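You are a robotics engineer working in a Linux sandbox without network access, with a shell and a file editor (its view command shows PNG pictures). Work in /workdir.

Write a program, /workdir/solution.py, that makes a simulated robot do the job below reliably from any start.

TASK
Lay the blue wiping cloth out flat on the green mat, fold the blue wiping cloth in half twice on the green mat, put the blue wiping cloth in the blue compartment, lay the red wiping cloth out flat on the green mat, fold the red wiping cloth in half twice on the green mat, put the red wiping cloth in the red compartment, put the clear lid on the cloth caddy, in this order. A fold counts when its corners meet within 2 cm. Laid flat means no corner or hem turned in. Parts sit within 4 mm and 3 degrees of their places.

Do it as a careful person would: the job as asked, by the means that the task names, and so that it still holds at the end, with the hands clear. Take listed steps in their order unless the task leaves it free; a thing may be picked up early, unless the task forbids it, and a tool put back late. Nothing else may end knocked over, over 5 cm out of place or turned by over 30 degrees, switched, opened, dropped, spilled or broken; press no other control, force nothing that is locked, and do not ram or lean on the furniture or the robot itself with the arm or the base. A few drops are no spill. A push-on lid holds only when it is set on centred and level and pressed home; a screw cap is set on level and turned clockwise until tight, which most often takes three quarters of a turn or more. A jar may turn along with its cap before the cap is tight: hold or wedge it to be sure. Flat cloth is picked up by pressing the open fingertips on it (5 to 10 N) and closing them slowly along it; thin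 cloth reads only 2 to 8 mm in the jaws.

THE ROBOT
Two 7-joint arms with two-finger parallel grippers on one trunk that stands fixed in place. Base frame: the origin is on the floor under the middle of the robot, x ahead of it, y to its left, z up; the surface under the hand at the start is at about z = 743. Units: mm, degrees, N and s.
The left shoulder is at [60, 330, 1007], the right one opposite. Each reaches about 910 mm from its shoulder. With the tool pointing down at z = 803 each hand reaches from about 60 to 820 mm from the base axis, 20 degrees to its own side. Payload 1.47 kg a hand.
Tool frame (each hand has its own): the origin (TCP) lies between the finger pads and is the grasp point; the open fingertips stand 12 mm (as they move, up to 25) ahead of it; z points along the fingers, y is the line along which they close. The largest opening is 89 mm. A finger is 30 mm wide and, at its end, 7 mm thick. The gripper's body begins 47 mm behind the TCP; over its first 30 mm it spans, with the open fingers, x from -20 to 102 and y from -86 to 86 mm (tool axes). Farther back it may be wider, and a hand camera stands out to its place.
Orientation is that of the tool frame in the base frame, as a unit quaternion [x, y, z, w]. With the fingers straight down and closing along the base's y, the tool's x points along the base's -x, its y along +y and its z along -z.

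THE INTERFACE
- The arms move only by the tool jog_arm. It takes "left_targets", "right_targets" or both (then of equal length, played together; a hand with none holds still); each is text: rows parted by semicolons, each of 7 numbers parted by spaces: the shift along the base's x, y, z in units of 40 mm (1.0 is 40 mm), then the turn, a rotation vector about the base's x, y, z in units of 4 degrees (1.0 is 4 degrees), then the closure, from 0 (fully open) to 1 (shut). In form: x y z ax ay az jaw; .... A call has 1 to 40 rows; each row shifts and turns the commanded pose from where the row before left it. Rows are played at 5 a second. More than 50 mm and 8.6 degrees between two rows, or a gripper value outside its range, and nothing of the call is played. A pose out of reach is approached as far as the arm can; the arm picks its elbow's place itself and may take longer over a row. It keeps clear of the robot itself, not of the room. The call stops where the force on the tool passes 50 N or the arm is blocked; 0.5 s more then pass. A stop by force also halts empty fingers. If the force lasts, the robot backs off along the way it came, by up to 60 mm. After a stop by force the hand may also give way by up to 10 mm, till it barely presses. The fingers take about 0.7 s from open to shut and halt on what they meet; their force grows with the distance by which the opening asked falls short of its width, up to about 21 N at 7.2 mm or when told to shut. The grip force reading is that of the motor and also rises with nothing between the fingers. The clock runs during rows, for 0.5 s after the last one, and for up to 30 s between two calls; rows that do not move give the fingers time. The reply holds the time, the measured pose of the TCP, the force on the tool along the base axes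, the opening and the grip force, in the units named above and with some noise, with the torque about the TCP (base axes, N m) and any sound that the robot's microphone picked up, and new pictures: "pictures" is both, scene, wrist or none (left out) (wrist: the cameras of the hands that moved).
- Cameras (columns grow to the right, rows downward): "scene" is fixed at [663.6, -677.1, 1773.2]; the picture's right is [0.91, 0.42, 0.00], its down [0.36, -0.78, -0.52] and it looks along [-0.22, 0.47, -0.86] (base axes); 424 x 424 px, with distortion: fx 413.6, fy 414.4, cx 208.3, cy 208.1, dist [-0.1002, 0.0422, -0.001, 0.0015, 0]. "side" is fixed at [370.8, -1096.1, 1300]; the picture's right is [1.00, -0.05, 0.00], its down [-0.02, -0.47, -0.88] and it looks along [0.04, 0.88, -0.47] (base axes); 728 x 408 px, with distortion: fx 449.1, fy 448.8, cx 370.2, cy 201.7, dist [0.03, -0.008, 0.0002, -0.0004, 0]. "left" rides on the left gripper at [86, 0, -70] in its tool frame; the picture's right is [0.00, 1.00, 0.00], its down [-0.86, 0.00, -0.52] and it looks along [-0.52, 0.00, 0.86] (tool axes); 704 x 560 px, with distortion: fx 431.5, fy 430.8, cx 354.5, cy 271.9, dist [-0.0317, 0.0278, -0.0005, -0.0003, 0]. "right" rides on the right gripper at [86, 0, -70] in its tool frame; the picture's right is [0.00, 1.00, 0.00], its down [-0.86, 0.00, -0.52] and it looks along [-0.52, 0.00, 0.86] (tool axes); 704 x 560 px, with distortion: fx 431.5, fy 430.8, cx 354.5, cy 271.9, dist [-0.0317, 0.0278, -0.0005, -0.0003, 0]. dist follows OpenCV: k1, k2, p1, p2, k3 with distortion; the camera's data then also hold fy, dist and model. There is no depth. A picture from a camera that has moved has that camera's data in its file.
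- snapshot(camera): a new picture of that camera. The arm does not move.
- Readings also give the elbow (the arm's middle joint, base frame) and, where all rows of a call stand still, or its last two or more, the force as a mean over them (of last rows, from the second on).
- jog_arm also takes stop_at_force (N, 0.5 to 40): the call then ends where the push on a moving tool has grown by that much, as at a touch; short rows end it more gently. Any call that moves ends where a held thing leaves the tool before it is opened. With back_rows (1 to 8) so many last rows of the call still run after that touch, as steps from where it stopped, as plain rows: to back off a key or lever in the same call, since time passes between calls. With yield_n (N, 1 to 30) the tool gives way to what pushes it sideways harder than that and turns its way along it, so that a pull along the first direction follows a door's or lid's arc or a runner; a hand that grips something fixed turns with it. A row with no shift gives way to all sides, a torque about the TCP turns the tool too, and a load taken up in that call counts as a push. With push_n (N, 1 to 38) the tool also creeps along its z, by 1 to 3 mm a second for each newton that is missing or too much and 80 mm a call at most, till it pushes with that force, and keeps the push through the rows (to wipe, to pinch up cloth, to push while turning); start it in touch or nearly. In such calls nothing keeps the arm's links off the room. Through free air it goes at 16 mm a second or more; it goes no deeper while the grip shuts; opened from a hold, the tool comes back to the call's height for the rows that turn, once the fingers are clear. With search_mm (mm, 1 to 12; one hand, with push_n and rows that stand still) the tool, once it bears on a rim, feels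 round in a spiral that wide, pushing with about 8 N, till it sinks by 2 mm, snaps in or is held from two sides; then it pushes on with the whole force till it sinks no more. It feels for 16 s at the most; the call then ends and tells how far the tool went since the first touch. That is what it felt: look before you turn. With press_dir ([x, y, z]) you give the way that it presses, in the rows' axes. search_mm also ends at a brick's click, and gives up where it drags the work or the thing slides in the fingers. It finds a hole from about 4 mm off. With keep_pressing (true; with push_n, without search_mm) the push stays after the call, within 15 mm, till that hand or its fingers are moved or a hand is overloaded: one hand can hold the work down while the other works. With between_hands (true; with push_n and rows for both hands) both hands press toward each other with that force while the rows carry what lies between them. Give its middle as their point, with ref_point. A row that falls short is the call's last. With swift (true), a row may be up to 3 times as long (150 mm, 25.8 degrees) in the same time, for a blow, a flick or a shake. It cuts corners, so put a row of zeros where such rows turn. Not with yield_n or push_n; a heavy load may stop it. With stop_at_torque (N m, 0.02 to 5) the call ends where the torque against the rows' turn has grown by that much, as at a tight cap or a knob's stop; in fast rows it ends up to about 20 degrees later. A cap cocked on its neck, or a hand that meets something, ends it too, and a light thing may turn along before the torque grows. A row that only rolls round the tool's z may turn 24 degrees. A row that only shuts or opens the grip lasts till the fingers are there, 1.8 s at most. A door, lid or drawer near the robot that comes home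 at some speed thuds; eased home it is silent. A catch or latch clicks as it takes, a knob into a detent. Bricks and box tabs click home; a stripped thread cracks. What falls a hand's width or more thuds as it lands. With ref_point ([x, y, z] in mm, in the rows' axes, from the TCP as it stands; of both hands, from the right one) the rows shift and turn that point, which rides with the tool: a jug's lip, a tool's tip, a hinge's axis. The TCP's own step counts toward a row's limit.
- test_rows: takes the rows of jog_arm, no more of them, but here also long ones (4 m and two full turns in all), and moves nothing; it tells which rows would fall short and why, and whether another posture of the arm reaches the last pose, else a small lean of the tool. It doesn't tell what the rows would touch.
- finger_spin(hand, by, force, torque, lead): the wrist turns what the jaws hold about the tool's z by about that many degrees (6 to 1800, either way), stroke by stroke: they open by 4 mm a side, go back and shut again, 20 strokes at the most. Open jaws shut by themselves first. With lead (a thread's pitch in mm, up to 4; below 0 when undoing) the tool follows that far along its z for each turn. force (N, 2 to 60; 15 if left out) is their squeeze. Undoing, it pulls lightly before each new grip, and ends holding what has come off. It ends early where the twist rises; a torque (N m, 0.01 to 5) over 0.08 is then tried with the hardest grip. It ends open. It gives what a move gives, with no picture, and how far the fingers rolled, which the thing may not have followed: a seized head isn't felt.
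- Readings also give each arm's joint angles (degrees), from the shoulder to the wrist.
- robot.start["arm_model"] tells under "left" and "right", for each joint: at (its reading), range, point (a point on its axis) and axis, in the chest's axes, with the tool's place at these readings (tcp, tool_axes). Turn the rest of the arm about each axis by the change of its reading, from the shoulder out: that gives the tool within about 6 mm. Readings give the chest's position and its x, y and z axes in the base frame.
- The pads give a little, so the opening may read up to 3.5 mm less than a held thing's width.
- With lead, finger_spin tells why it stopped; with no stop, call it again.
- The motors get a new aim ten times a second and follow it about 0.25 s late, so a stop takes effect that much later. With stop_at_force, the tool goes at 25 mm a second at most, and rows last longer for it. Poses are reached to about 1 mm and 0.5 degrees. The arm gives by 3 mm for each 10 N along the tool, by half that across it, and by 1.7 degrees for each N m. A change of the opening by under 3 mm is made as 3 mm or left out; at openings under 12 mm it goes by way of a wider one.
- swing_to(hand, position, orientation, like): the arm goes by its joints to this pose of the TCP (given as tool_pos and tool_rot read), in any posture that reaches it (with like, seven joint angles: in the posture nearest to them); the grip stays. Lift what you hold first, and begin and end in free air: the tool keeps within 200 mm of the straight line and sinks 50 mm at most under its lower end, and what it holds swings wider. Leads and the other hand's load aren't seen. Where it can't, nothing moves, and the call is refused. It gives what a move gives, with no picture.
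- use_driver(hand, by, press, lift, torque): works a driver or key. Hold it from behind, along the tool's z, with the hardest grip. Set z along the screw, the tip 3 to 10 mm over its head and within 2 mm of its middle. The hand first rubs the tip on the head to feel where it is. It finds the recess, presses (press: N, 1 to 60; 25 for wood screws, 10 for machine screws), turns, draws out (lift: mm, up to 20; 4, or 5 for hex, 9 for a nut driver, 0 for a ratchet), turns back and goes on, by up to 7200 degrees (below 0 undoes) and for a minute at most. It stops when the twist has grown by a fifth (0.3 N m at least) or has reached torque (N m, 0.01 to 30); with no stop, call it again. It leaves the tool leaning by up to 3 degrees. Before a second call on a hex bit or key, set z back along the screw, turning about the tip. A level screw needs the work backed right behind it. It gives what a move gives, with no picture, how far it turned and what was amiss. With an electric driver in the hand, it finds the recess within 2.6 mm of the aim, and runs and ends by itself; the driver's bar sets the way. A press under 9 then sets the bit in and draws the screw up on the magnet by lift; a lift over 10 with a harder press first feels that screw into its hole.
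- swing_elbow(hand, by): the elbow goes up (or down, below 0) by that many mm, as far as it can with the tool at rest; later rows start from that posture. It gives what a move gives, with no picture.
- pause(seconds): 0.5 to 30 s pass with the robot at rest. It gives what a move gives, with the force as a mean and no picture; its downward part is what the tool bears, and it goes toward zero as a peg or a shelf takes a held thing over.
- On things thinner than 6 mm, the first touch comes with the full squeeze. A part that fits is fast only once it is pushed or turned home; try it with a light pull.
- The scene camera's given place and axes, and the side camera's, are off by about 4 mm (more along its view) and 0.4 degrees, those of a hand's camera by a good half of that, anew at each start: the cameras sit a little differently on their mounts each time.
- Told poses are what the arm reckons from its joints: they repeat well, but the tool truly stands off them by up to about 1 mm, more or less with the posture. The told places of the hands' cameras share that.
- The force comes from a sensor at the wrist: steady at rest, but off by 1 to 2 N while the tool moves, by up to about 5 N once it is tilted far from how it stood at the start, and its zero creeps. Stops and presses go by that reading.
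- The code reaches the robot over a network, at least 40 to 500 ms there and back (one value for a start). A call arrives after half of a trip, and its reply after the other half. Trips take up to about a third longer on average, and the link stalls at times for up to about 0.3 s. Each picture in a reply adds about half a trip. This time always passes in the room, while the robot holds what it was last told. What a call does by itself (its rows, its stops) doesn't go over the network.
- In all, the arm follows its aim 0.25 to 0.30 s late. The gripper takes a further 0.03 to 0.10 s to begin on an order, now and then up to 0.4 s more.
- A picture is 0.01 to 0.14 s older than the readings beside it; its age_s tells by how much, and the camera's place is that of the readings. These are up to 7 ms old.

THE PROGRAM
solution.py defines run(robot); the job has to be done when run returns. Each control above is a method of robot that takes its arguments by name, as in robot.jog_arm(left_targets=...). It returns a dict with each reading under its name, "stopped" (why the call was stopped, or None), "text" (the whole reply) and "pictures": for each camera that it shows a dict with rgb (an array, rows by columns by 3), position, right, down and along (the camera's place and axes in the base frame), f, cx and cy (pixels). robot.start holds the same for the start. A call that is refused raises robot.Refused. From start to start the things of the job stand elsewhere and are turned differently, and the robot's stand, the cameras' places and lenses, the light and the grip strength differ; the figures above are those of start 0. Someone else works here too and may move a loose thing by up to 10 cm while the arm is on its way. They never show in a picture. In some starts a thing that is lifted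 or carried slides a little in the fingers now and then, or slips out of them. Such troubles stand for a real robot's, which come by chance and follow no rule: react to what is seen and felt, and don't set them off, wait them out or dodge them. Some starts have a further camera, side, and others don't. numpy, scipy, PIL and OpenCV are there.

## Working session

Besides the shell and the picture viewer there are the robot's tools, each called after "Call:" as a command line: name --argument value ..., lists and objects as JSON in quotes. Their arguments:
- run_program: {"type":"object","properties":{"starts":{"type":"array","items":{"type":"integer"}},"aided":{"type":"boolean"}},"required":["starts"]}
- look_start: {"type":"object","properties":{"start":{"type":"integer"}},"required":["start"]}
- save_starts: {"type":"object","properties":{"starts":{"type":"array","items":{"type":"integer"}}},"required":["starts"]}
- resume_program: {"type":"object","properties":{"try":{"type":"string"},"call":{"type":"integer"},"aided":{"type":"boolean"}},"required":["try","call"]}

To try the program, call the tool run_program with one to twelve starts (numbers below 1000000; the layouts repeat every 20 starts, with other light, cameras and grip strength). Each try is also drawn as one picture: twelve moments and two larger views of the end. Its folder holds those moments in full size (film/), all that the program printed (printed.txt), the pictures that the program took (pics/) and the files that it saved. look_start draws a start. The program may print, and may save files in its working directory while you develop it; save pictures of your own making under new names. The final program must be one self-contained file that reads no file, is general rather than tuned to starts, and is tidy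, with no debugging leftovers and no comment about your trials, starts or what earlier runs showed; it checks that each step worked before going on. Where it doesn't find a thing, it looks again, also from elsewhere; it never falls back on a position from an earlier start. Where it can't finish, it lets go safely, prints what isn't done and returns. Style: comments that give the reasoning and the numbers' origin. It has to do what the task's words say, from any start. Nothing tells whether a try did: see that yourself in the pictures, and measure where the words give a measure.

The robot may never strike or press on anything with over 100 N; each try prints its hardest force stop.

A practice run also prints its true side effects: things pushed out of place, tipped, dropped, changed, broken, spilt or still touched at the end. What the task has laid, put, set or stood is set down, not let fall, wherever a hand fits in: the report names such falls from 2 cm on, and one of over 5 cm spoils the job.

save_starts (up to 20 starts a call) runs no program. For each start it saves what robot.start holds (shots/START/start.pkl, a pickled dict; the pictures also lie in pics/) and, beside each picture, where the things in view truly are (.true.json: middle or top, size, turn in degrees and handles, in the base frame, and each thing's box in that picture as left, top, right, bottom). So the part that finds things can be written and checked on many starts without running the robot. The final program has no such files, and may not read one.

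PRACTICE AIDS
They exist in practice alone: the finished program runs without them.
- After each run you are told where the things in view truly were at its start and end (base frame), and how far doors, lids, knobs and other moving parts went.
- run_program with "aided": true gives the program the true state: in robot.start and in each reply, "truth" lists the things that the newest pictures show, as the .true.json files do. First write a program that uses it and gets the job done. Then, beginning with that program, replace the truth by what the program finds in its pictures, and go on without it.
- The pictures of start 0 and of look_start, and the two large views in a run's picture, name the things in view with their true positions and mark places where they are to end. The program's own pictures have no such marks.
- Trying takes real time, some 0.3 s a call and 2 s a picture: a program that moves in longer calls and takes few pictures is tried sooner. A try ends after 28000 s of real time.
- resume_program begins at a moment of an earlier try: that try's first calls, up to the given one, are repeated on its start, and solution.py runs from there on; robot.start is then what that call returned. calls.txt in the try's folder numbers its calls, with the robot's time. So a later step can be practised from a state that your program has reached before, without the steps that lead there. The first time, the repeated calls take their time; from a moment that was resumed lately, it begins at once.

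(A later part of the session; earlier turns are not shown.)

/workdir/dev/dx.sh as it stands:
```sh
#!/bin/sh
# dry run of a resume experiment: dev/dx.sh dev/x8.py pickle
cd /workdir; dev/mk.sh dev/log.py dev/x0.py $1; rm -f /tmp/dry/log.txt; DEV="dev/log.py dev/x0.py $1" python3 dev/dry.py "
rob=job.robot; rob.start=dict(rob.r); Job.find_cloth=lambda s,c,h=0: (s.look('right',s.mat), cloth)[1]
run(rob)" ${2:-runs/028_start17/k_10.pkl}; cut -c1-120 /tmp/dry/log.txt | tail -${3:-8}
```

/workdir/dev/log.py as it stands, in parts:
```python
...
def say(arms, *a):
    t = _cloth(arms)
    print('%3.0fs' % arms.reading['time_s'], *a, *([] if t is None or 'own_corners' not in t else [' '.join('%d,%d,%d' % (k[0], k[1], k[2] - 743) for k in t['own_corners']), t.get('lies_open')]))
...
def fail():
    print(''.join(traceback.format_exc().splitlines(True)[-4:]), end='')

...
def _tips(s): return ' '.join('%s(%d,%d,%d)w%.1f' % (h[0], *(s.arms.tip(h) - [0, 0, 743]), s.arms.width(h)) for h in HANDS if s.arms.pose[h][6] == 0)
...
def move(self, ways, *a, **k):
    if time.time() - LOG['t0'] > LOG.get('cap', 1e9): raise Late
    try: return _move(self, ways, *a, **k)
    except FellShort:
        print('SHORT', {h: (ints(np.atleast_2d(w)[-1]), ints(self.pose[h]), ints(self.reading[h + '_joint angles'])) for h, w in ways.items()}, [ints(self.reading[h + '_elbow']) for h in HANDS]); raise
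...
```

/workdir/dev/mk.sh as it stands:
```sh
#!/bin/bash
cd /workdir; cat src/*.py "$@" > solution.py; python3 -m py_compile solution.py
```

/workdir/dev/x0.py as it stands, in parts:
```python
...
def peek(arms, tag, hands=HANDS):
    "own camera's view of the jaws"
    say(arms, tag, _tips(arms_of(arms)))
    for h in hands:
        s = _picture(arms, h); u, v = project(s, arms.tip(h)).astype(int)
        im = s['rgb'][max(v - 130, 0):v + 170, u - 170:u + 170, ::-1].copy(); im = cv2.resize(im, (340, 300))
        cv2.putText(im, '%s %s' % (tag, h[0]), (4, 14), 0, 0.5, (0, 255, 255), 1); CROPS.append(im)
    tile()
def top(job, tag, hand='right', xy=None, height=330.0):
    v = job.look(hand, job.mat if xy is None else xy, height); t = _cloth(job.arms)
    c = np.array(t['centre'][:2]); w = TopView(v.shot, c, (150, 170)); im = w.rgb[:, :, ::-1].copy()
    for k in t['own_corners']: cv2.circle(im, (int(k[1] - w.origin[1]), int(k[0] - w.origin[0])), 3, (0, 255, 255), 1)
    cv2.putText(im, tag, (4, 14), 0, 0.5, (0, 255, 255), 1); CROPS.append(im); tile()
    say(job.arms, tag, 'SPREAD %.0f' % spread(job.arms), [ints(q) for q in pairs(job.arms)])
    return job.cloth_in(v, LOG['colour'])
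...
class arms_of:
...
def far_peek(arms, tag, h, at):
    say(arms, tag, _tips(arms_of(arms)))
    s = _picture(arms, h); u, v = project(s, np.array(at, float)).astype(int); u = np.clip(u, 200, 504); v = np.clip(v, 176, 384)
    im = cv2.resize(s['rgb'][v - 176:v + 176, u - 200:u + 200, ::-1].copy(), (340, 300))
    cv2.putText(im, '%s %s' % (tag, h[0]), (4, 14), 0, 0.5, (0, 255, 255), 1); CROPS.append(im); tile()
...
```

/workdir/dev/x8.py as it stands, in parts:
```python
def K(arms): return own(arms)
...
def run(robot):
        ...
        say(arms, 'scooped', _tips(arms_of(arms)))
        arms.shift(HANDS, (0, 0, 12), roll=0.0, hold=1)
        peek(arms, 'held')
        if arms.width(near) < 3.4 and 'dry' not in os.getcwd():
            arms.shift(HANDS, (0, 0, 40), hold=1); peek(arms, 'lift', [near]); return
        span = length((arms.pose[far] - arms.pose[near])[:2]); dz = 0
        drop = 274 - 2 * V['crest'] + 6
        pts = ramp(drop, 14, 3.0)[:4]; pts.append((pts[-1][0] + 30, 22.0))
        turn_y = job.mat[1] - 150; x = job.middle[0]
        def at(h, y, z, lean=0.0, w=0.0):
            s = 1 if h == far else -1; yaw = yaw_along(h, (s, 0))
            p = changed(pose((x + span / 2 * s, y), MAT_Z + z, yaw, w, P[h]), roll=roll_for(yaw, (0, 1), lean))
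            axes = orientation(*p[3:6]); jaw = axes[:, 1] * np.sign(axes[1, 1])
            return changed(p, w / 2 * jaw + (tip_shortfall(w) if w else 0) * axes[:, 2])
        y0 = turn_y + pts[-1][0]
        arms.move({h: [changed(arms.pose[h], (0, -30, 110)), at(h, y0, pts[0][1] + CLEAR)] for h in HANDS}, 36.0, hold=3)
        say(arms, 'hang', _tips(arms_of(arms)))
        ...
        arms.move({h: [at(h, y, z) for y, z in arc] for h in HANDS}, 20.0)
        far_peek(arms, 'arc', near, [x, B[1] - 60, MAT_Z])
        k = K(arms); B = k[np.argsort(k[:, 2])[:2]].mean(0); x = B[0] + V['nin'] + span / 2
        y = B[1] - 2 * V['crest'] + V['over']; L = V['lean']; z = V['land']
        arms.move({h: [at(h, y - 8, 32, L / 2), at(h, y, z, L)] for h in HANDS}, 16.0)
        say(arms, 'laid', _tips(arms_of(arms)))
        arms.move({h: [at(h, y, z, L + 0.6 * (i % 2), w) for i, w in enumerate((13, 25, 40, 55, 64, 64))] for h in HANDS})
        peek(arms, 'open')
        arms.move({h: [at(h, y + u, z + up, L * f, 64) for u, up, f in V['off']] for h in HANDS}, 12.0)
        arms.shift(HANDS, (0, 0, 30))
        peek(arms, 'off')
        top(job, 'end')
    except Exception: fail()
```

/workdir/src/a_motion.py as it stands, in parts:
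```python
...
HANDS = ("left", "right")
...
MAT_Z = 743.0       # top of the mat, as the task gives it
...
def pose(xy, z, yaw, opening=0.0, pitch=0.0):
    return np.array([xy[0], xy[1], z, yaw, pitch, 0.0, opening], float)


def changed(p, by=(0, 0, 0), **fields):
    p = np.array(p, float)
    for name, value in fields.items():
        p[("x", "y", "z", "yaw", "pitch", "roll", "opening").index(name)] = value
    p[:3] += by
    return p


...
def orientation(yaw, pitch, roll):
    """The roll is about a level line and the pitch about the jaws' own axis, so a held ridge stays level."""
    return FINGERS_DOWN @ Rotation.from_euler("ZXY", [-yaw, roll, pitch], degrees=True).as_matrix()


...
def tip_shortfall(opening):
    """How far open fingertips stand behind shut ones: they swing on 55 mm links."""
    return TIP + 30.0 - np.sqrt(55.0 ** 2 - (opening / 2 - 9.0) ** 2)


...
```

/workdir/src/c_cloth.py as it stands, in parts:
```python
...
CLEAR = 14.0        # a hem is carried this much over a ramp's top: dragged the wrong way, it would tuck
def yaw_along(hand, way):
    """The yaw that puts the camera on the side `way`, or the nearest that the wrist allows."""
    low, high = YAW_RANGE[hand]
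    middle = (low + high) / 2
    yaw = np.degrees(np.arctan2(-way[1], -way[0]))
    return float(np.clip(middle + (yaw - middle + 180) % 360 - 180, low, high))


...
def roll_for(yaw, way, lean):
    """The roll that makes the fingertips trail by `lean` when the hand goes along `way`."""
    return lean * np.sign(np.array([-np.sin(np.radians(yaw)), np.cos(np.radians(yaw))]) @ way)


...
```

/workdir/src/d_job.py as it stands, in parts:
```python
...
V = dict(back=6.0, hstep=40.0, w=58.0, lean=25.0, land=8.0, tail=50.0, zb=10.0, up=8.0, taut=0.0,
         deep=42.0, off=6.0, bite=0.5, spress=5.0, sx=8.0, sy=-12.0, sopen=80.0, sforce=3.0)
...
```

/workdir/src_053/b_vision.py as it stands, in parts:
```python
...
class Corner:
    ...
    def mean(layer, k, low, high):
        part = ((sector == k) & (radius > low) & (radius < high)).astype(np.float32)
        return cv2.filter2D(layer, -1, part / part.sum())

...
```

Call:
resume_program --try "028_start17" --call 57 --aided true

```text
start 17: the program crashed; ended at 147 s after 0 calls; force stops 0; side effects: none; picture: runs/057_start17/film.png
truly, at the start (base frame, mm): blue wiping cloth middle [405.0, 321.0, 760.0], its own corners [[373.0, 414.0, 741.0], [381.0, 323.0, 741.0], [357.0, 247.0, 753.0], [505.0, 359.0, 742.0]], 28% lying open; green mat top [489.0, 95.0, 743.0], turned -90.0 degrees; blue compartment top [394.0, -210.0, 744.0], turned -90.0 degrees; red wiping cloth middle [690.0, 369.0, 758.0], its own corners [[601.0, 394.0, 756.0], [668.0, 355.0, 741.0], [662.0, 307.0, 744.0], [713.0, 466.0, 741.0]], 24% lying open; red compartment top [575.0, -210.0, 744.0], turned -90.0 degrees; clear lid middle [540.0, -446.0, 758.0], turned 99.0 degrees; cloth caddy middle [484.0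, -210.0, 765.0], turned -90.0 degrees
truly, at the end (base frame, mm): blue wiping cloth middle [449.0, 86.0, 745.0], its own corners [[388.0, -51.0, 749.0], [385.0, -51.0, 744.0], [384.0, 222.0, 744.0], [384.0, 221.0, 746.0]], 50% lying open; green mat top [489.0, 95.0, 743.0], turned -90.0 degrees; blue compartment top [394.0, -210.0, 744.0], turned -90.0 degrees; red wiping cloth middle [690.0, 369.0, 758.0], its own corners [[601.0, 394.0, 756.0], [668.0, 355.0, 741.0], [662.0, 307.0, 744.0], [713.0, 466.0, 741.0]], 24% lying open; red compartment top [575.0, -210.0, 744.0], turned -90.0 degrees; clear lid middle [540.0, -446.0, 758.0], turned 99.0 degrees; cloth caddy middle [484.0, -210.0, 765.0], turned -90.0 degrees
Traceback (most recent call last):
  File "solution.py", line 1735
    V.update(deep=61, off=5, bite=0.5, spress=6, least=1.8, nin=20, fin=18, fpitch=-17, npitch=-17, h1=100, crest=30.4, slack=4, over=6, lean=-40, land=14, off=[(4, 2, 0.5), (10, 12, 0), (12, 45, 0)]); variant()
                                                                                                                                                            ^^^^^^^^^^^^^^^^^^^^^^^^^^^^^^^^^^^^^^^^^^^
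SyntaxError: keyword argument repeated: off
```

```bash
cd /workdir; cut -c1-220 runs/057_start17/log.txt
```

```text
cut: runs/057_start17/log.txt: No such file or directory
```

View /workdir/runs/057_start17/crops.png

```text
The path /workdir/runs/057_start17/crops.png does not exist. Please provide a valid path.
```

```bash
cd /workdir; sed -i "s/land=14, off=\[/land=14, leave=[/; s/in V\['off'\]\] for h/in V['leave']] for h/" dev/x8.py; dev/dx.sh dev/x8.py; cat dev/queue.txt
```

```text
uns/028_start17/k_10.pkl ok 0s
 28s hang l(526,281,247)w2.0 r(427,281,247)w2.0 388,-51,6 385,-51,1 384,222,1 384,221,3 0.5
 33s full l(526,-54,21)w2.0 r(427,-54,21)w2.0 388,-51,6 385,-51,1 384,222,1 384,221,3 0.5
 36s arc l(526,141,64)w2.0 r(427,141,64)w2.0 388,-51,6 385,-51,1 384,222,1 384,221,3 0.5
 39s laid l(503,30,13)w2.0 r(404,30,13)w2.0 388,-51,6 385,-51,1 384,222,1 384,221,3 0.5
 41s open  388,-51,6 385,-51,1 384,222,1 384,221,3 0.5
 44s off  388,-51,6 385,-51,1 384,222,1 384,221,3 0.5
 49s pic 3 right 388,-51,6 385,-51,1 384,222,1 384,221,3 0.5
 49s end SPREAD 273 [[0, 1, -2], [-3, 0, -5]] 388,-51,6 385,-51,1 384,222,1 384,221,3 0.5
deep=61
```

Call:
resume_program --try "028_start17" --call 57 --aided true

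```text
start 17: the program ran to its end; ended at 193 s after 29 calls; force stops 0; side effects: none; picture: runs/058_start17/film.png
truly, at the start (base frame, mm): blue wiping cloth middle [405.0, 321.0, 760.0], its own corners [[373.0, 414.0, 741.0], [381.0, 323.0, 741.0], [357.0, 247.0, 753.0], [505.0, 359.0, 742.0]], 28% lying open; green mat top [489.0, 95.0, 743.0], turned -90.0 degrees; blue compartment top [394.0, -210.0, 744.0], turned -90.0 degrees; red wiping cloth middle [690.0, 369.0, 758.0], its own corners [[601.0, 394.0, 756.0], [668.0, 355.0, 741.0], [662.0, 307.0, 744.0], [713.0, 466.0, 741.0]], 24% lying open; red compartment top [575.0, -210.0, 744.0], turned -90.0 degrees; clear lid middle [540.0, -446.0, 758.0], turned 99.0 degrees; cloth caddy middle [484.0, -210.0, 765.0], turned -90.0 degrees
truly, at the end (base frame, mm): blue wiping cloth middle [470.0, 74.0, 749.0], its own corners [[398.0, 130.0, 744.0], [406.0, 142.0, 748.0], [411.0, 116.0, 749.0], [414.0, 134.0, 752.0]], 25% lying open; green mat top [489.0, 95.0, 743.0], turned -90.0 degrees; blue compartment top [394.0, -210.0, 744.0], turned -90.0 degrees; red wiping cloth middle [690.0, 369.0, 758.0], its own corners [[601.0, 394.0, 756.0], [668.0, 355.0, 741.0], [662.0, 307.0, 744.0], [713.0, 466.0, 741.0]], 24% lying open; red compartment top [575.0, -210.0, 744.0], turned -90.0 degrees; clear lid middle [540.0, -446.0, 758.0], turned 99.0 degrees; cloth caddy middle [484.0, -210.0, 765.0], turned -90.0 degrees
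```

```bash
cd /workdir; cut -c1-220 runs/058_start17/log.txt
```

```text
clock 12:31:12
VARIANT deep=61
147s pic 1 right 388,-51,6 385,-51,1 384,222,1 384,221,3 0.5
     seen sides [135, 275, 137, 269] cut 5 dent 4 skew -5 area 0.480 at [454, 87] +0
147s strip [[384, 222], [522, 225], [523, -49], [387, -51]] 388,-51,6 385,-51,1 384,222,1 384,221,3 0.5
     heights [{'right': np.float64(1.5), 'left': np.float64(0.7)}, {'right': np.float64(-0.6), 'left': np.float64(-0.7)}]
164s    part [[0, 2, 4], [0, 5, 8]] 391,-46,6 387,-47,1 386,205,1 385,205,8 0.48
167s scooped l(504,162,4)w4.4 r(404,161,5)w4.4 383,-40,7 382,-44,1 388,161,1 386,162,8 0.39
168s held l(504,163,14)w4.4 r(404,161,15)w4.4 383,-41,7 382,-45,1 388,161,11 386,161,18 0.38
172s hang l(526,281,246)w4.4 r(427,281,247)w4.4 397,286,30 403,289,22 411,281,243 409,281,250 0.05
176s full l(527,-55,21)w4.4 r(426,-54,22)w4.4 403,144,1 411,156,6 411,-54,19 409,-54,26 0.39
179s arc l(526,69,64)w4.4 r(427,70,65)w4.4 403,136,1 412,149,5 412,71,62 410,71,68 0.25
182s laid l(527,88,14)w4.4 r(427,88,14)w4.4 401,134,1 408,146,6 413,91,13 412,87,18 0.25
183s open  399,131,1 406,143,5 411,111,6 414,130,8 0.25
187s off  398,130,1 406,142,5 411,116,6 414,134,9 0.25
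193s pic 2 right 398,130,1 406,142,5 411,116,6 414,134,9 0.25
193s end SPREAD 26 [[-8, -12, -4], [-3, -18, -3]] 398,130,1 406,142,5 411,116,6 414,134,9 0.25
```

View /workdir/runs/058_start17/crops.png

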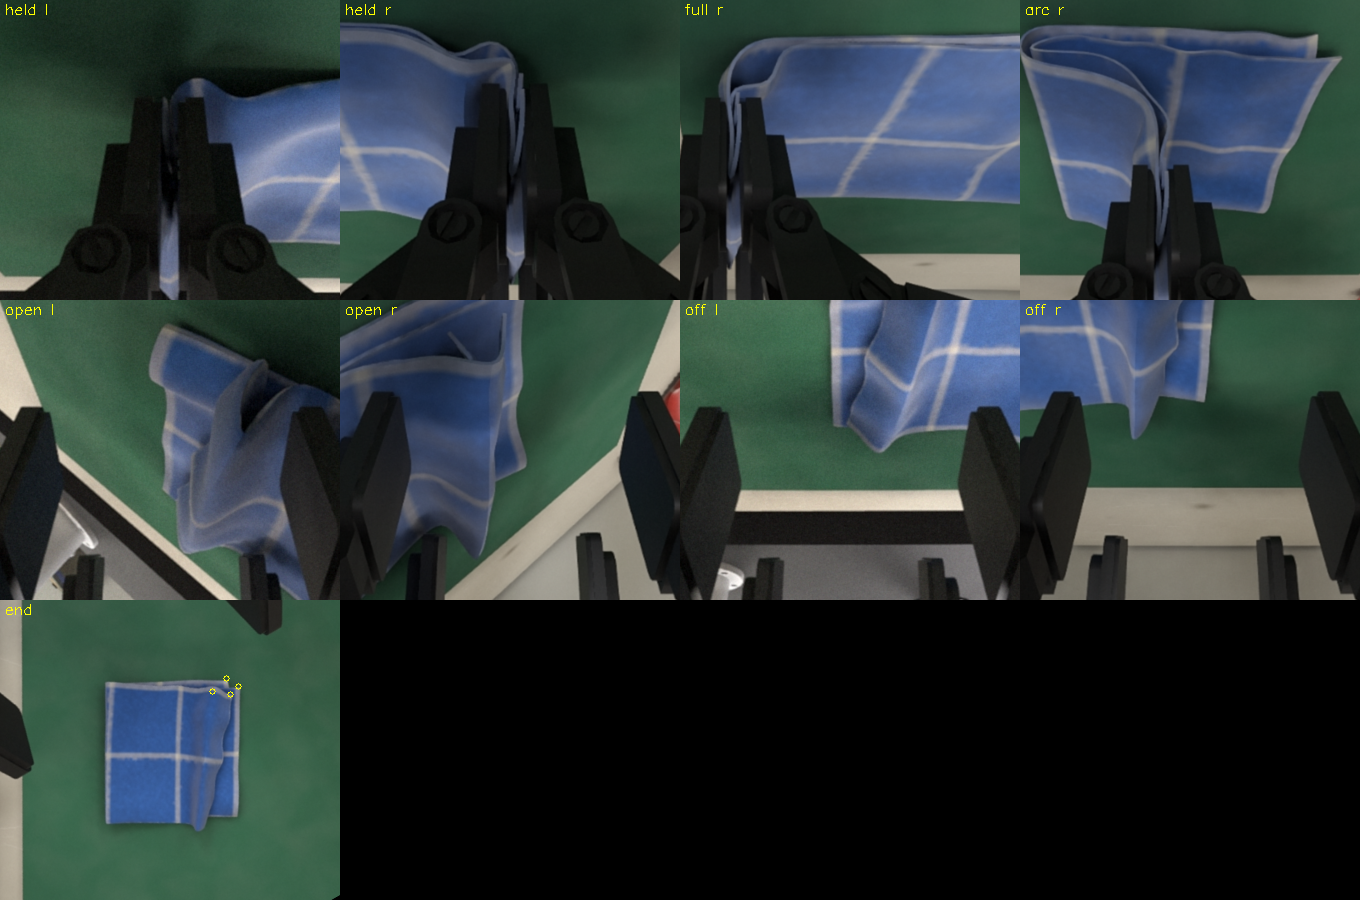

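```bash
cd /workdir; for r in 030 031 032 033 038 039 050 051 052; do echo "== $r"; grep -h -E "VARIANT|pinch|ridge| A |B down|B shut|hang|laid|SPREAD|scooped" runs/${r}_*/log.txt | cut -c1-170; done; python3 dev/f2a.py 053 | cut -c1-150 | head -70
```

```text
== 030
     pinch l [504, 88] y181 w4.8 F [(7.7, -1.8)]
163s pinched l(503,88,16)w4.8 411,-37,6 407,-39,1 407,210,1 407,209,3 0.42
167s B down l(503,87,31)w4.8 408,-20,6 404,-22,1 404,196,1 404,194,3 0.37
169s B shut l(503,87,31)w4.8 r(411,86,11)w5.1 391,7,6 387,6,1 383,163,1 385,159,3 0.32
172s hang l(503,87,149)w4.8 r(411,87,150)w5.1 400,59,72 391,60,66 394,65,64 391,71,72 0.1
175s    hang l(503,263,145)w4.8 r(411,263,146)w5.1 405,244,65 397,246,59 400,252,58 394,254,70 0.1
179s    laid l(503,35,14)w4.8 r(411,35,14)w5.4 398,98,1 395,111,2 379,105,8 379,104,10 0.19
179s laid l(503,35,14)w4.8 r(411,35,14)w5.4 398,98,1 395,111,2 379,105,8 379,104,10 0.19
188s end SPREAD 22 [[0, 2, -2], [0, -14, -2]] 405,105,1 405,119,3 388,118,7 388,116,9 0.25
== 031
VARIANT two=0, w=85, pa=-10
     pinch l [504, 88] y181 w4.8 F [(7.5, -9.5)]
162s A l(503,86,26)w4.8 420,-28,7 414,-35,1 415,198,1 415,197,3 0.37
165s hang l(503,241,118)w4.8 469,222,1 465,205,1 430,232,1 423,243,6 0.12
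165s    hang l(503,241,118)w4.8 469,222,1 465,205,1 430,232,1 424,241,6 0.12
169s    laid l(503,33,9)w4.8 471,119,10 472,124,1 436,123,1 406,132,2 0.19
175s end SPREAD 69 [[21, -3, -4], [-1, 10, -10]] 480,103,11 479,113,1 436,123,1 415,126,5 0.2
== 032
VARIANT two=1, w=60, up=0, pa=-12, pb=-28, zb=10
     pinch l [504, 88] y181 w9.5 F [(7.7, -2.0)]
163s A l(504,87,16)w9.5 408,-45,6 403,-48,1 407,211,1 407,209,3 0.44
172s B shut l(504,87,16)w9.5 r(412,87,14)w9.9 391,-30,6 386,-32,1 396,198,1 396,196,3 0.41
176s hang l(503,256,130)w3.7 r(412,257,131)w9.9 405,240,14 385,242,8 419,266,13 413,273,24 0.11
176s    hang l(503,256,130)w3.7 r(412,257,131)w9.9 405,239,14 385,239,8 419,265,13 413,272,23 0.11
181s    laid l(504,34,13)w3.7 r(412,35,15)w9.9 405,134,1 403,154,2 429,150,6 415,146,4 0.22
189s end SPREAD 28 [[-15, -7, -2], [3, -19, -1]] 401,131,1 398,150,2 423,147,6 408,140,4 0.26
== 033
VARIANT two=1, w=50, up=0, pa0=-20, pa=-20, pb=-20, zb=8, ina=24
     pinch l [498, 88] y181 w5.4 F [(7.8, 4.6)]
160s A l(498,87,21)w5.4 411,-50,6 407,-51,1 409,220,1 409,218,3 0.46
168s B shut l(498,87,21)w5.1 r(411,86,11)w4.1 399,-38,6 396,-41,1 397,211,1 397,208,3 0.44
172s hang l(498,262,135)w5.1 r(412,262,136)w4.1 400,255,10 392,264,1 396,270,1 395,274,14 0.08
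172s    hang l(498,262,135)w5.1 r(412,262,136)w4.1 401,249,10 393,259,1 396,270,1 394,274,14 0.08
176s    laid l(498,34,12)w5.1 r(411,35,13)w4.1 385,135,1 390,158,1 386,161,2 385,153,5 0.25
185s end SPREAD 26 [[4, -4, -1], [-1, -18, -4]] 384,136,1 390,158,1 386,162,2 385,154,5 0.27
== 038
VARIANT w=50
     pinch l [504, 88] y181 w3.7 F [(7.5, -0.2)]
161s A l(502,86,28)w3.7 413,-43,6 410,-45,1 400,213,1 400,212,3 0.43
163s B down l(503,87,28)w3.7 413,-43,6 410,-45,1 400,213,1 400,212,3 0.44
165s B shut l(503,87,28)w3.7 r(408,87,26)w4.1 404,-34,6 400,-36,1 396,207,1 396,205,3 0.42
169s hang l(502,256,135)w3.7 r(409,257,133)w4.1 418,253,8 405,256,1 409,259,1 404,278,13 0.09
172s laid l(502,48,16)w3.7 r(408,51,15)w4.1 394,157,1 399,178,1 392,180,3 388,171,5 0.25
187s end SPREAD 23 [[7, -3, -2], [6, -13, -4]] 395,162,1 401,182,1 394,185,3 389,175,5 0.27
== 039
VARIANT w=38, up=12, zb=24, lean=15, tail=60
     pinch l [504, 88] y181 w5.1 F [(7.7, 1.3)]
161s A l(502,86,28)w4.8 405,-37,6 401,-38,1 401,212,1 402,210,3 0.43
163s B down l(503,87,28)w4.8 405,-37,6 401,-38,1 401,212,1 402,209,3 0.43
165s B shut l(503,87,28)w4.8 r(408,87,24)w4.4 403,-34,6 399,-35,1 398,208,1 398,205,3 0.42
169s hang l(503,292,143)w4.8 r(408,294,139)w4.1 416,296,16 407,303,7 411,307,6 411,318,18 0.1
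172s laid l(503,49,15)w4.8 r(408,50,12)w4.1 400,160,1 394,171,1 392,176,2 393,170,5 0.24
181s end SPREAD 18 [[2, -5, -1], [8, -10, -4]] 402,163,1 396,174,1 394,179,2 394,173,5 0.26
== 050
VARIANT up=28, zb=12, short=25
     pinch l [504, 88] y181 w4.8 F [(7.7, 1.4)]
     ridge 0 4.8 5.4
170s    hang l(503,283,151)w4.8 r(409,302,124)w5.1 410,292,27 402,302,23 406,306,21 414,319,31 0.1
173s    laid l(503,57,40)w4.8 r(409,76,13)w5.4 423,161,1 411,177,1 406,179,2 405,173,4 0.21
191s end SPREAD 26 [[0, 7, -2], [-11, 17, 0]] 424,162,1 413,179,1 407,182,2 407,175,4 0.26
== 051
VARIANT up=20, zb=12, short=15
     pinch l [504, 88] y181 w4.8 F [(7.8, 1.3)]
     ridge 0 4.8 5.1
168s    hang l(503,285,150)w4.8 r(408,299,130)w5.1 401,289,31 393,297,25 398,299,23 403,313,32 0.09
172s    laid l(502,51,32)w4.8 r(408,65,12)w5.4 400,153,1 403,170,1 402,171,2 402,167,5 0.22
187s end SPREAD 19 [[1, -2, -1], [-2, -15, -4]] 401,154,1 404,171,1 403,173,2 403,169,5 0.26
== 052
VARIANT tail=120, short=-45, steps=[(1, 0.), (1, 30.), (0, 30.)]
     pinch l [504, 88] y181 w4.8 F [(7.7, 1.4)]
     ridge 0 4.4 4.8
169s    hang l(505,314,149)w4.4 r(408,317,146)w4.8 412,313,21 406,319,15 410,325,15 408,336,25 0.08
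173s    laid l(505,1,15)w4.4 r(408,5,13)w4.8 407,119,1 402,132,1 404,136,2 401,130,5 0.24
189s end SPREAD 18 [[-2, -5, -1], [5, -12, -4]] 407,120,1 403,133,1 405,138,2 402,132,5 0.26
199s    scooped r(456,24,5)w6.8 400,128,1 394,141,1 396,145,2 394,138,5 0.24
203s    hang r(455,295,140)w4.8 408,292,13 406,300,10 407,306,10 410,319,18 0.07
207s    laid r(455,50,10)w4.1 392,150,1 390,161,1 391,163,3 391,159,6 0.22
211s (1, 0.0) SPREAD 13 [[-2, -2, -2], [1, -10, -5]] 392,150,1 390,161,1 392,163,3 391,160,6 0.25
221s    scooped r(457,59,4)w4.1 390,165,1 388,176,2 390,178,4 390,169,6 0.23
225s    hang r(456,293,137)w4.1 396,279,14 392,284,10 393,288,11 403,311,29 0.08
228s    laid r(456,49,11)w4.1 392,161,1 390,172,1 390,175,4 399,163,8 0.24
232s (1, 30.0) SPREAD 13 [[0, -3, -2], [-4, -2, -5]] 392,162,1 390,172,1 390,175,3 396,164,6 0.26
242s    scooped r(453,66,3)w9.9 393,175,1 391,186,1 391,189,4 397,175,7 0.25
243s    laid r(453,5,11)w9.9 390,123,1 388,134,2 389,136,4 393,120,7 0.27
248s (0, 30.0) SPREAD 16 [[0, -2, -2], [-3, 2, -5]] 390,123,1 389,134,2 389,136,4 393,121,6 0.27
1 f2 tail=30 lean=30
    strip  R [2, -1, -3] L [1, 6, -2]
    hang   [[-12, -23, 7], [8, -24, -11], [10, 19, -7], [-4, 27, 11]] {'l': [504.0, 213.0, 162.7, 5.2], 'r': [401.8, 220.8, 146.0, 2.8]}
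    laid   [[-15, -15, -4], [-7, -12, 4], [21, 24, -4], [0, 4, 4]] 
    after  [[-15, -16, -4], [-6, -12, 5], [20, 25, -5], [1, 4, 4]] 
12 f2 tail=30 lean=15
    strip  R [0, -11, -9] L [-5, -6, 0]
    hang   [[-8, -20, 12], [4, -18, -12], [7, 16, -9], [-3, 22, 9]] {'l': [499.4, 313.8, 163.2, 3.6], 'r': [401.6, 321.1, 146.5, 2.4]}
    laid   [[-5, -24, 0], [-4, -36, -1], [15, 40, 2], [-6, 20, -1]] 
    after  [[-5, -24, 0], [-4, -35, -1], [15, 41, 2], [-7, 19, -1]] 
16 f2 tail=30 lean=15
    strip  R [-2, 0, -2] L [-3, 0, -3]
    hang   [[5, -12, 3], [-3, -7, -4], [-3, 6, -4], [1, 14, 6]] {'l': [497.1, 270.8, 151.0, 3.9], 'r': [402.0, 273.1, 146.4, 5.2]}
    laid   [[16, -10, 0], [0, 4, 0], [-8, 5, 0], [-7, 1, 2]] 
    after  [[15, -11, 0], [0, 3, 0], [-8, 6, 0], [-8, 1, 2]] 
16 neat rtail=60 deep=35
    before [[15, -11, 0], [0, 3, 0], [-8, 6, 0], [-8, 1, 2]] 
    hang   [[-10, -6, 4], [21, -2, -11], [13, -4, -11], [-23, 12, 19]] {'r': [454.4, 301.1, 144.1, 10.9]}
    laid   [[-50, -40, 4], [49, 38, -6], [42, 42, 0], [-42, -40, 3]] 
    after  [[-49, -37, 4], [48, 42, -7], [43, 43, 0], [-41, -47, 2]] 
18 f2 tail=60 lean=15
    strip  R [2, -2, -3] L [0, 7, -2]
    hang   [[-4, -12, 2], [2, -11, -6], [4, 11, -6], [-2, 13, 10]] {'l': [406.8, 199.8, 145.8, 4.8], 'r': [502.6, 200.2, 150.7, 4.0]}
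    laid   [[5, -9, -2], [2, 7, -2], [-2, 7, 0], [-4, -6, 4]] 
    after  [[5, -9, -2], [2, 7, -2], [-2, 8, 0], [-5, -5, 4]] 
18 neat rtail=60 deep=35
    before [[5, -9, -2], [2, 7, -2], [-2, 8, 0], [-5, -5, 4]] 
    hang   [[-24, -14, 4], [-3, -9, -7], [10, 14, -3], [17, 9, 7]] {'r': [453.8, 197.8, 142.3, 3.2]}
    laid   [[-18, -12, -4], [-2, 4, -4], [6, 8, 2], [15, -1, 6]] 
    after  [[-18, -12, -4], [-2, 4, -2], [6, 8, 2], [14, 0, 4]] 
18 stow 
    before [[5, -9, -2], [2, 7, -2], [-2, 8, 0], [-5, -5, 4]] 
    hang   [[-24, -14, 4], [-3, -9, -7], [10, 14, -3], [17, 9, 7]] {'r': [453.8, 197.8, 142.3, 3.2]}
    laid   [[-18, -12, -4], [-2, 4, -4], [6, 8, 2], [15, -1, 6]] 
    after  [[-18, -7, -5], [-6, 4, -4], [2, 5, 6], [22, -3, 4]] 
19 f2 tail=30 lean=30
    strip  R [-2, 7, 0] L [7, 12, -11]
    hang   [[-22, -12, 10], [2, -32, -12], [41, 20, -15], [-20, 24, 18]] {'l': [400.3, 177.0, 143.9, 2.4], 'r': [499.7, 163.5, 162.5, 3.6]}
    laid   [[-32, -18, 1], [10, -3, -5], [36, 29, -1], [-14, -7, 5]] 
    after  [[-33, -18, 0], [11, -3, -5], [36, 29, 0], [-15, -7, 5]] 
19 f2 tail=30 lean=30
    strip  R [-10, -12, -3] L [7, 0, -4]
    hang   [[8, -7, 12], [0, -9, -6], [2, 5, -8], [-8, 12, 2]] {'l': [401.3, 174.0, 145.2, 4.1], 'r': [500.7, 170.6, 151.2, 3.6]}
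    laid   [[9, -22, 0], [1, 7, -2], [1, 11, -1], [-11, 5, 2]] 
    after  [[8, -22, 0], [1, 7, -2], [1, 11, -1], [-11, 5, 3]] 
19 neat rtail=60 deep=35
    before [[8, -22, 0], [1, 7, -2], [1, 11, -1], [-11, 5, 3]] 
    hang   [[15, -9, 8], [-3, -11, -6], [0, 7, -6], [-12, 14, 6]] {'r': [452.5, 202.6, 146.0, 4.3]}
    laid   [[8, -20, -5], [-3, 8, 0], [3, 10, 1], [-9, 2, 5]] 
    after  [[8, -20, -5], [-2, 8, 0], [2, 10, 1], [-8, 2, 4]] 
19 stow 
    before [[8, -22, 0], [1, 7, -2], [1, 11, -1], [-11, 5, 3]] 
    hang   [[15, -9, 8], [-3, -11, -6], [0, 7, -6], [-12, 14, 6]] {'r': [452.5, 202.6, 146.0, 4.3]}
    laid   [[8, -20, -5], [-3, 8, 0], [3, 10, 1], [-9, 2, 5]] 
    after  [[12, -10, -6], [-6, 4, 0], [0, 6, 0], [-6, 0, 6]] 
25 f2 tail=30 lean=30
    strip  R [1, -2, -1] L [4, -2, -1]
    hang   [[6, -6, 4], [0, -1, -6], [0, 0, -6], [-6, 8, 8]] {'l': [394.8, 122.4, 145.8, 4.3], 'r': [492.5, 117.2, 156.0, 5.3]}
    laid   [[7, -12, -1], [0, 6, -1], [0, 9, 0], [-8, -4, 2]] 
    after  [[6, -12, -1], [0, 6, -1], [0, 9, 0], [-8, -4, 2]] 
25 neat rtail=60 deep=30
    before [[6, -12, -1], [0, 6, -1], [0, 9, 0], [-8, -4, 2]] 
    hang   [[21, -10, -2], [-1, -6, -10], [1, 0, -10], [-20, 17, 24]] {'r': [401.9, 161.3, 152.6, 3.1]}
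    laid   [[22, -5, 0], [-1, 10, 0], [0, 14, 1], [-22, -19, 0]] 
    after  [[22, -5, 0], [-1, 10, 0], [0, 14, 1], [-22, -18, 0]] 
7 f2 tail=30 lean=30
    strip  R [-7, -12, -11] L [-7, 3, -3]
    hang   [[12, -16, 9], [3, -6, -19], [8, 4, -16], [-23, 18, 25]] {'l': [431.7, 210.1, 163.2, 3.6], 'r': [345.9, 221.2, 146.7, 3.6]}
    laid   [[22, -27, -1], [3, 21, -1], [6, 22, 0], [-30, -16, 1]] 
    after  [[21, -28, 0], [3, 20, 0], [6, 22, 0], [-31, -14, 0]] 
```

```bash
cd /workdir
python3 - <<'E'
s=open('dev/x8.py').read()
a=s.index("        def at(h, y, z")
s=s[:a]+'''        def at(h, y, z, lean=0.0, w=0.0, fixed=-1):
            "pad edge of the finger on side `fixed` (y) at y, z; lean > 0: the hand leans toward +y"
            s = 1 if h == far else -1; yaw = yaw_along(h, (s, 0))
            p = changed(pose((x + span / 2 * s, y), MAT_Z + z, yaw, w, P[h]), roll=roll_for(yaw, (0, 1), lean))
            axes = orientation(*p[3:6]); jaw = axes[:, 1] * np.sign(axes[1, 1])
            return changed(p, -fixed * w / 2 * jaw + (tip_shortfall(w) if w else 0) * axes[:, 2] + [0, 0, 15 * abs(axes[2, 0]) + 7 * abs(axes[2, 1])])
        y0 = turn_y + pts[-1][0]; L = V['lean1']
        arms.move({h: [changed(arms.pose[h], (0, -30, 110)), at(h, y0, pts[0][1] + CLEAR - 4)] for h in HANDS}, 36.0, hold=3)
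        say(arms, 'hang', _tips(arms_of(arms)))
        arms.move({h: [at(h, y0 - u, z - 4) for u, z in pts] + [at(h, turn_y - 12, 3, -L)] for h in HANDS}, 28.0)
        say(arms, 'full', _tips(arms_of(arms)))
        yc = turn_y - 12
        arms.move({h: [at(h, yc - u, 3 + up, -L + 0.6 * (i % 2), w) for i, (u, up, w) in enumerate(((0, 0, 13), (2, 0, 25), (10, 0, 36), (24, 4, 44), (36, 16, 50), (38, 50, 50)))] for h in HANDS})
        yc -= 28; L = V['lean2']
        arms.move({h: at(h, yc + 46, 50, L, 60, 1) for h in HANDS})
        peek(arms, 'free')
        arms.move({h: [at(h, yc + 46, 4, L, 60, 1), at(h, yc + V['stop'], 4, L, 60, 1)] for h in HANDS}, 14.0)
        peek(arms, 'under')
        arms.move({h: [at(h, yc + V['stop'], 4, L + 0.6 * (i % 2), w, 1) for i, w in enumerate((48, 36, 24, 13, 0, 0, 0))] for h in HANDS})
        peek(arms, 'through')
        k = K(arms); B = k[np.argsort(k[:, 1])[2:]].mean(0)
        fold = B[1] - 137; R = 137 - V['crest'] + V['slack']
        arc = [(fold + R * np.cos(np.radians(a)) , 8 + R * np.sin(np.radians(a))) for a in (160, 140, 115, 90, 65, 40)]
        arms.move({h: [at(h, y, z, L * (1 - i / 5)) for i, (y, z) in enumerate(arc)] for h in HANDS}, 24.0)
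        far_peek(arms, 'arc', near, [x, B[1] - 60, MAT_Z])
        k = K(arms); B = k[np.argsort(k[:, 2])[:2]].mean(0); T = k[np.argsort(k[:, 2])[2:]].mean(0); x += B[0] - T[0]
        y = B[1] - V['crest'] + V['over']; L = V['lean']; z = V['land']
        arms.move({h: [at(h, y - 6, 28, L), at(h, y, z, L)] for h in HANDS}, 16.0)
        say(arms, 'laid', _tips(arms_of(arms)))
        arms.move({h: [at(h, y + u, z + up, L + 0.6 * (i % 2), w) for i, (u, up, w) in enumerate(((0, 1, 13), (0, 2, 26), (0, 3, 40), (8, 8, 40), (22, 16, 40), (30, 60, 40)))] for h in HANDS})
        peek(arms, 'off')
        top(job, 'end')
    except Exception: fail()
'''
s=s.replace("slack=4, over=6, lean=-40, land=14,","slack=0, over=2, lean=0, land=6, lean1=30, lean2=30, stop=2,").replace("turn_y = job.mat[1] - 150","turn_y = job.mat[1] - 115")
open('dev/x9.py','w').write(s)
E
echo "spress=8" > dev/queue.txt; dev/dx.sh dev/x9.py runs/028_start17/k_10.pkl 14
```

```text
uns/028_start17/k_10.pkl ok 0s
     heights [{'right': np.float64(2.0), 'left': np.float64(2.0)}, {'right': np.float64(-3.3), 'left': np.float64(-3.3)}
 21s    part [[0, 0, 16], [0, 0, 16]] 388,-51,6 385,-51,1 384,222,1 384,221,3 0.5
 24s scooped l(503,164,6)w2.0 r(404,161,6)w2.0 388,-51,6 385,-51,1 384,222,1 384,221,3 0.5
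 25s held l(503,164,15)w2.0 r(404,161,15)w2.0 388,-51,6 385,-51,1 384,222,1 384,221,3 0.5
 29s hang l(526,316,247)w2.0 r(427,316,247)w2.0 388,-51,6 385,-51,1 384,222,1 384,221,3 0.5
 34s full l(526,-32,10)w2.0 r(427,-32,10)w2.0 388,-51,6 385,-51,1 384,222,1 384,221,3 0.5
 39s free  388,-51,6 385,-51,1 384,222,1 384,221,3 0.5
 41s under  388,-51,6 385,-51,1 384,222,1 384,221,3 0.5
 43s through l(526,-57,11)w2.0 r(427,-58,11)w2.0 388,-51,6 385,-51,1 384,222,1 384,221,3 0.5
 46s arc l(526,166,80)w2.0 r(427,166,80)w2.0 388,-51,6 385,-51,1 384,222,1 384,221,3 0.5
 49s laid l(524,57,10)w2.0 r(426,57,10)w2.0 388,-51,6 385,-51,1 384,222,1 384,221,3 0.5
 51s off  388,-51,6 385,-51,1 384,222,1 384,221,3 0.5
 57s pic 3 right 388,-51,6 385,-51,1 384,222,1 384,221,3 0.5
 57s end SPREAD 273 [[0, 1, -2], [-3, 0, -5]] 388,-51,6 385,-51,1 384,222,1 384,221,3 0.5
```

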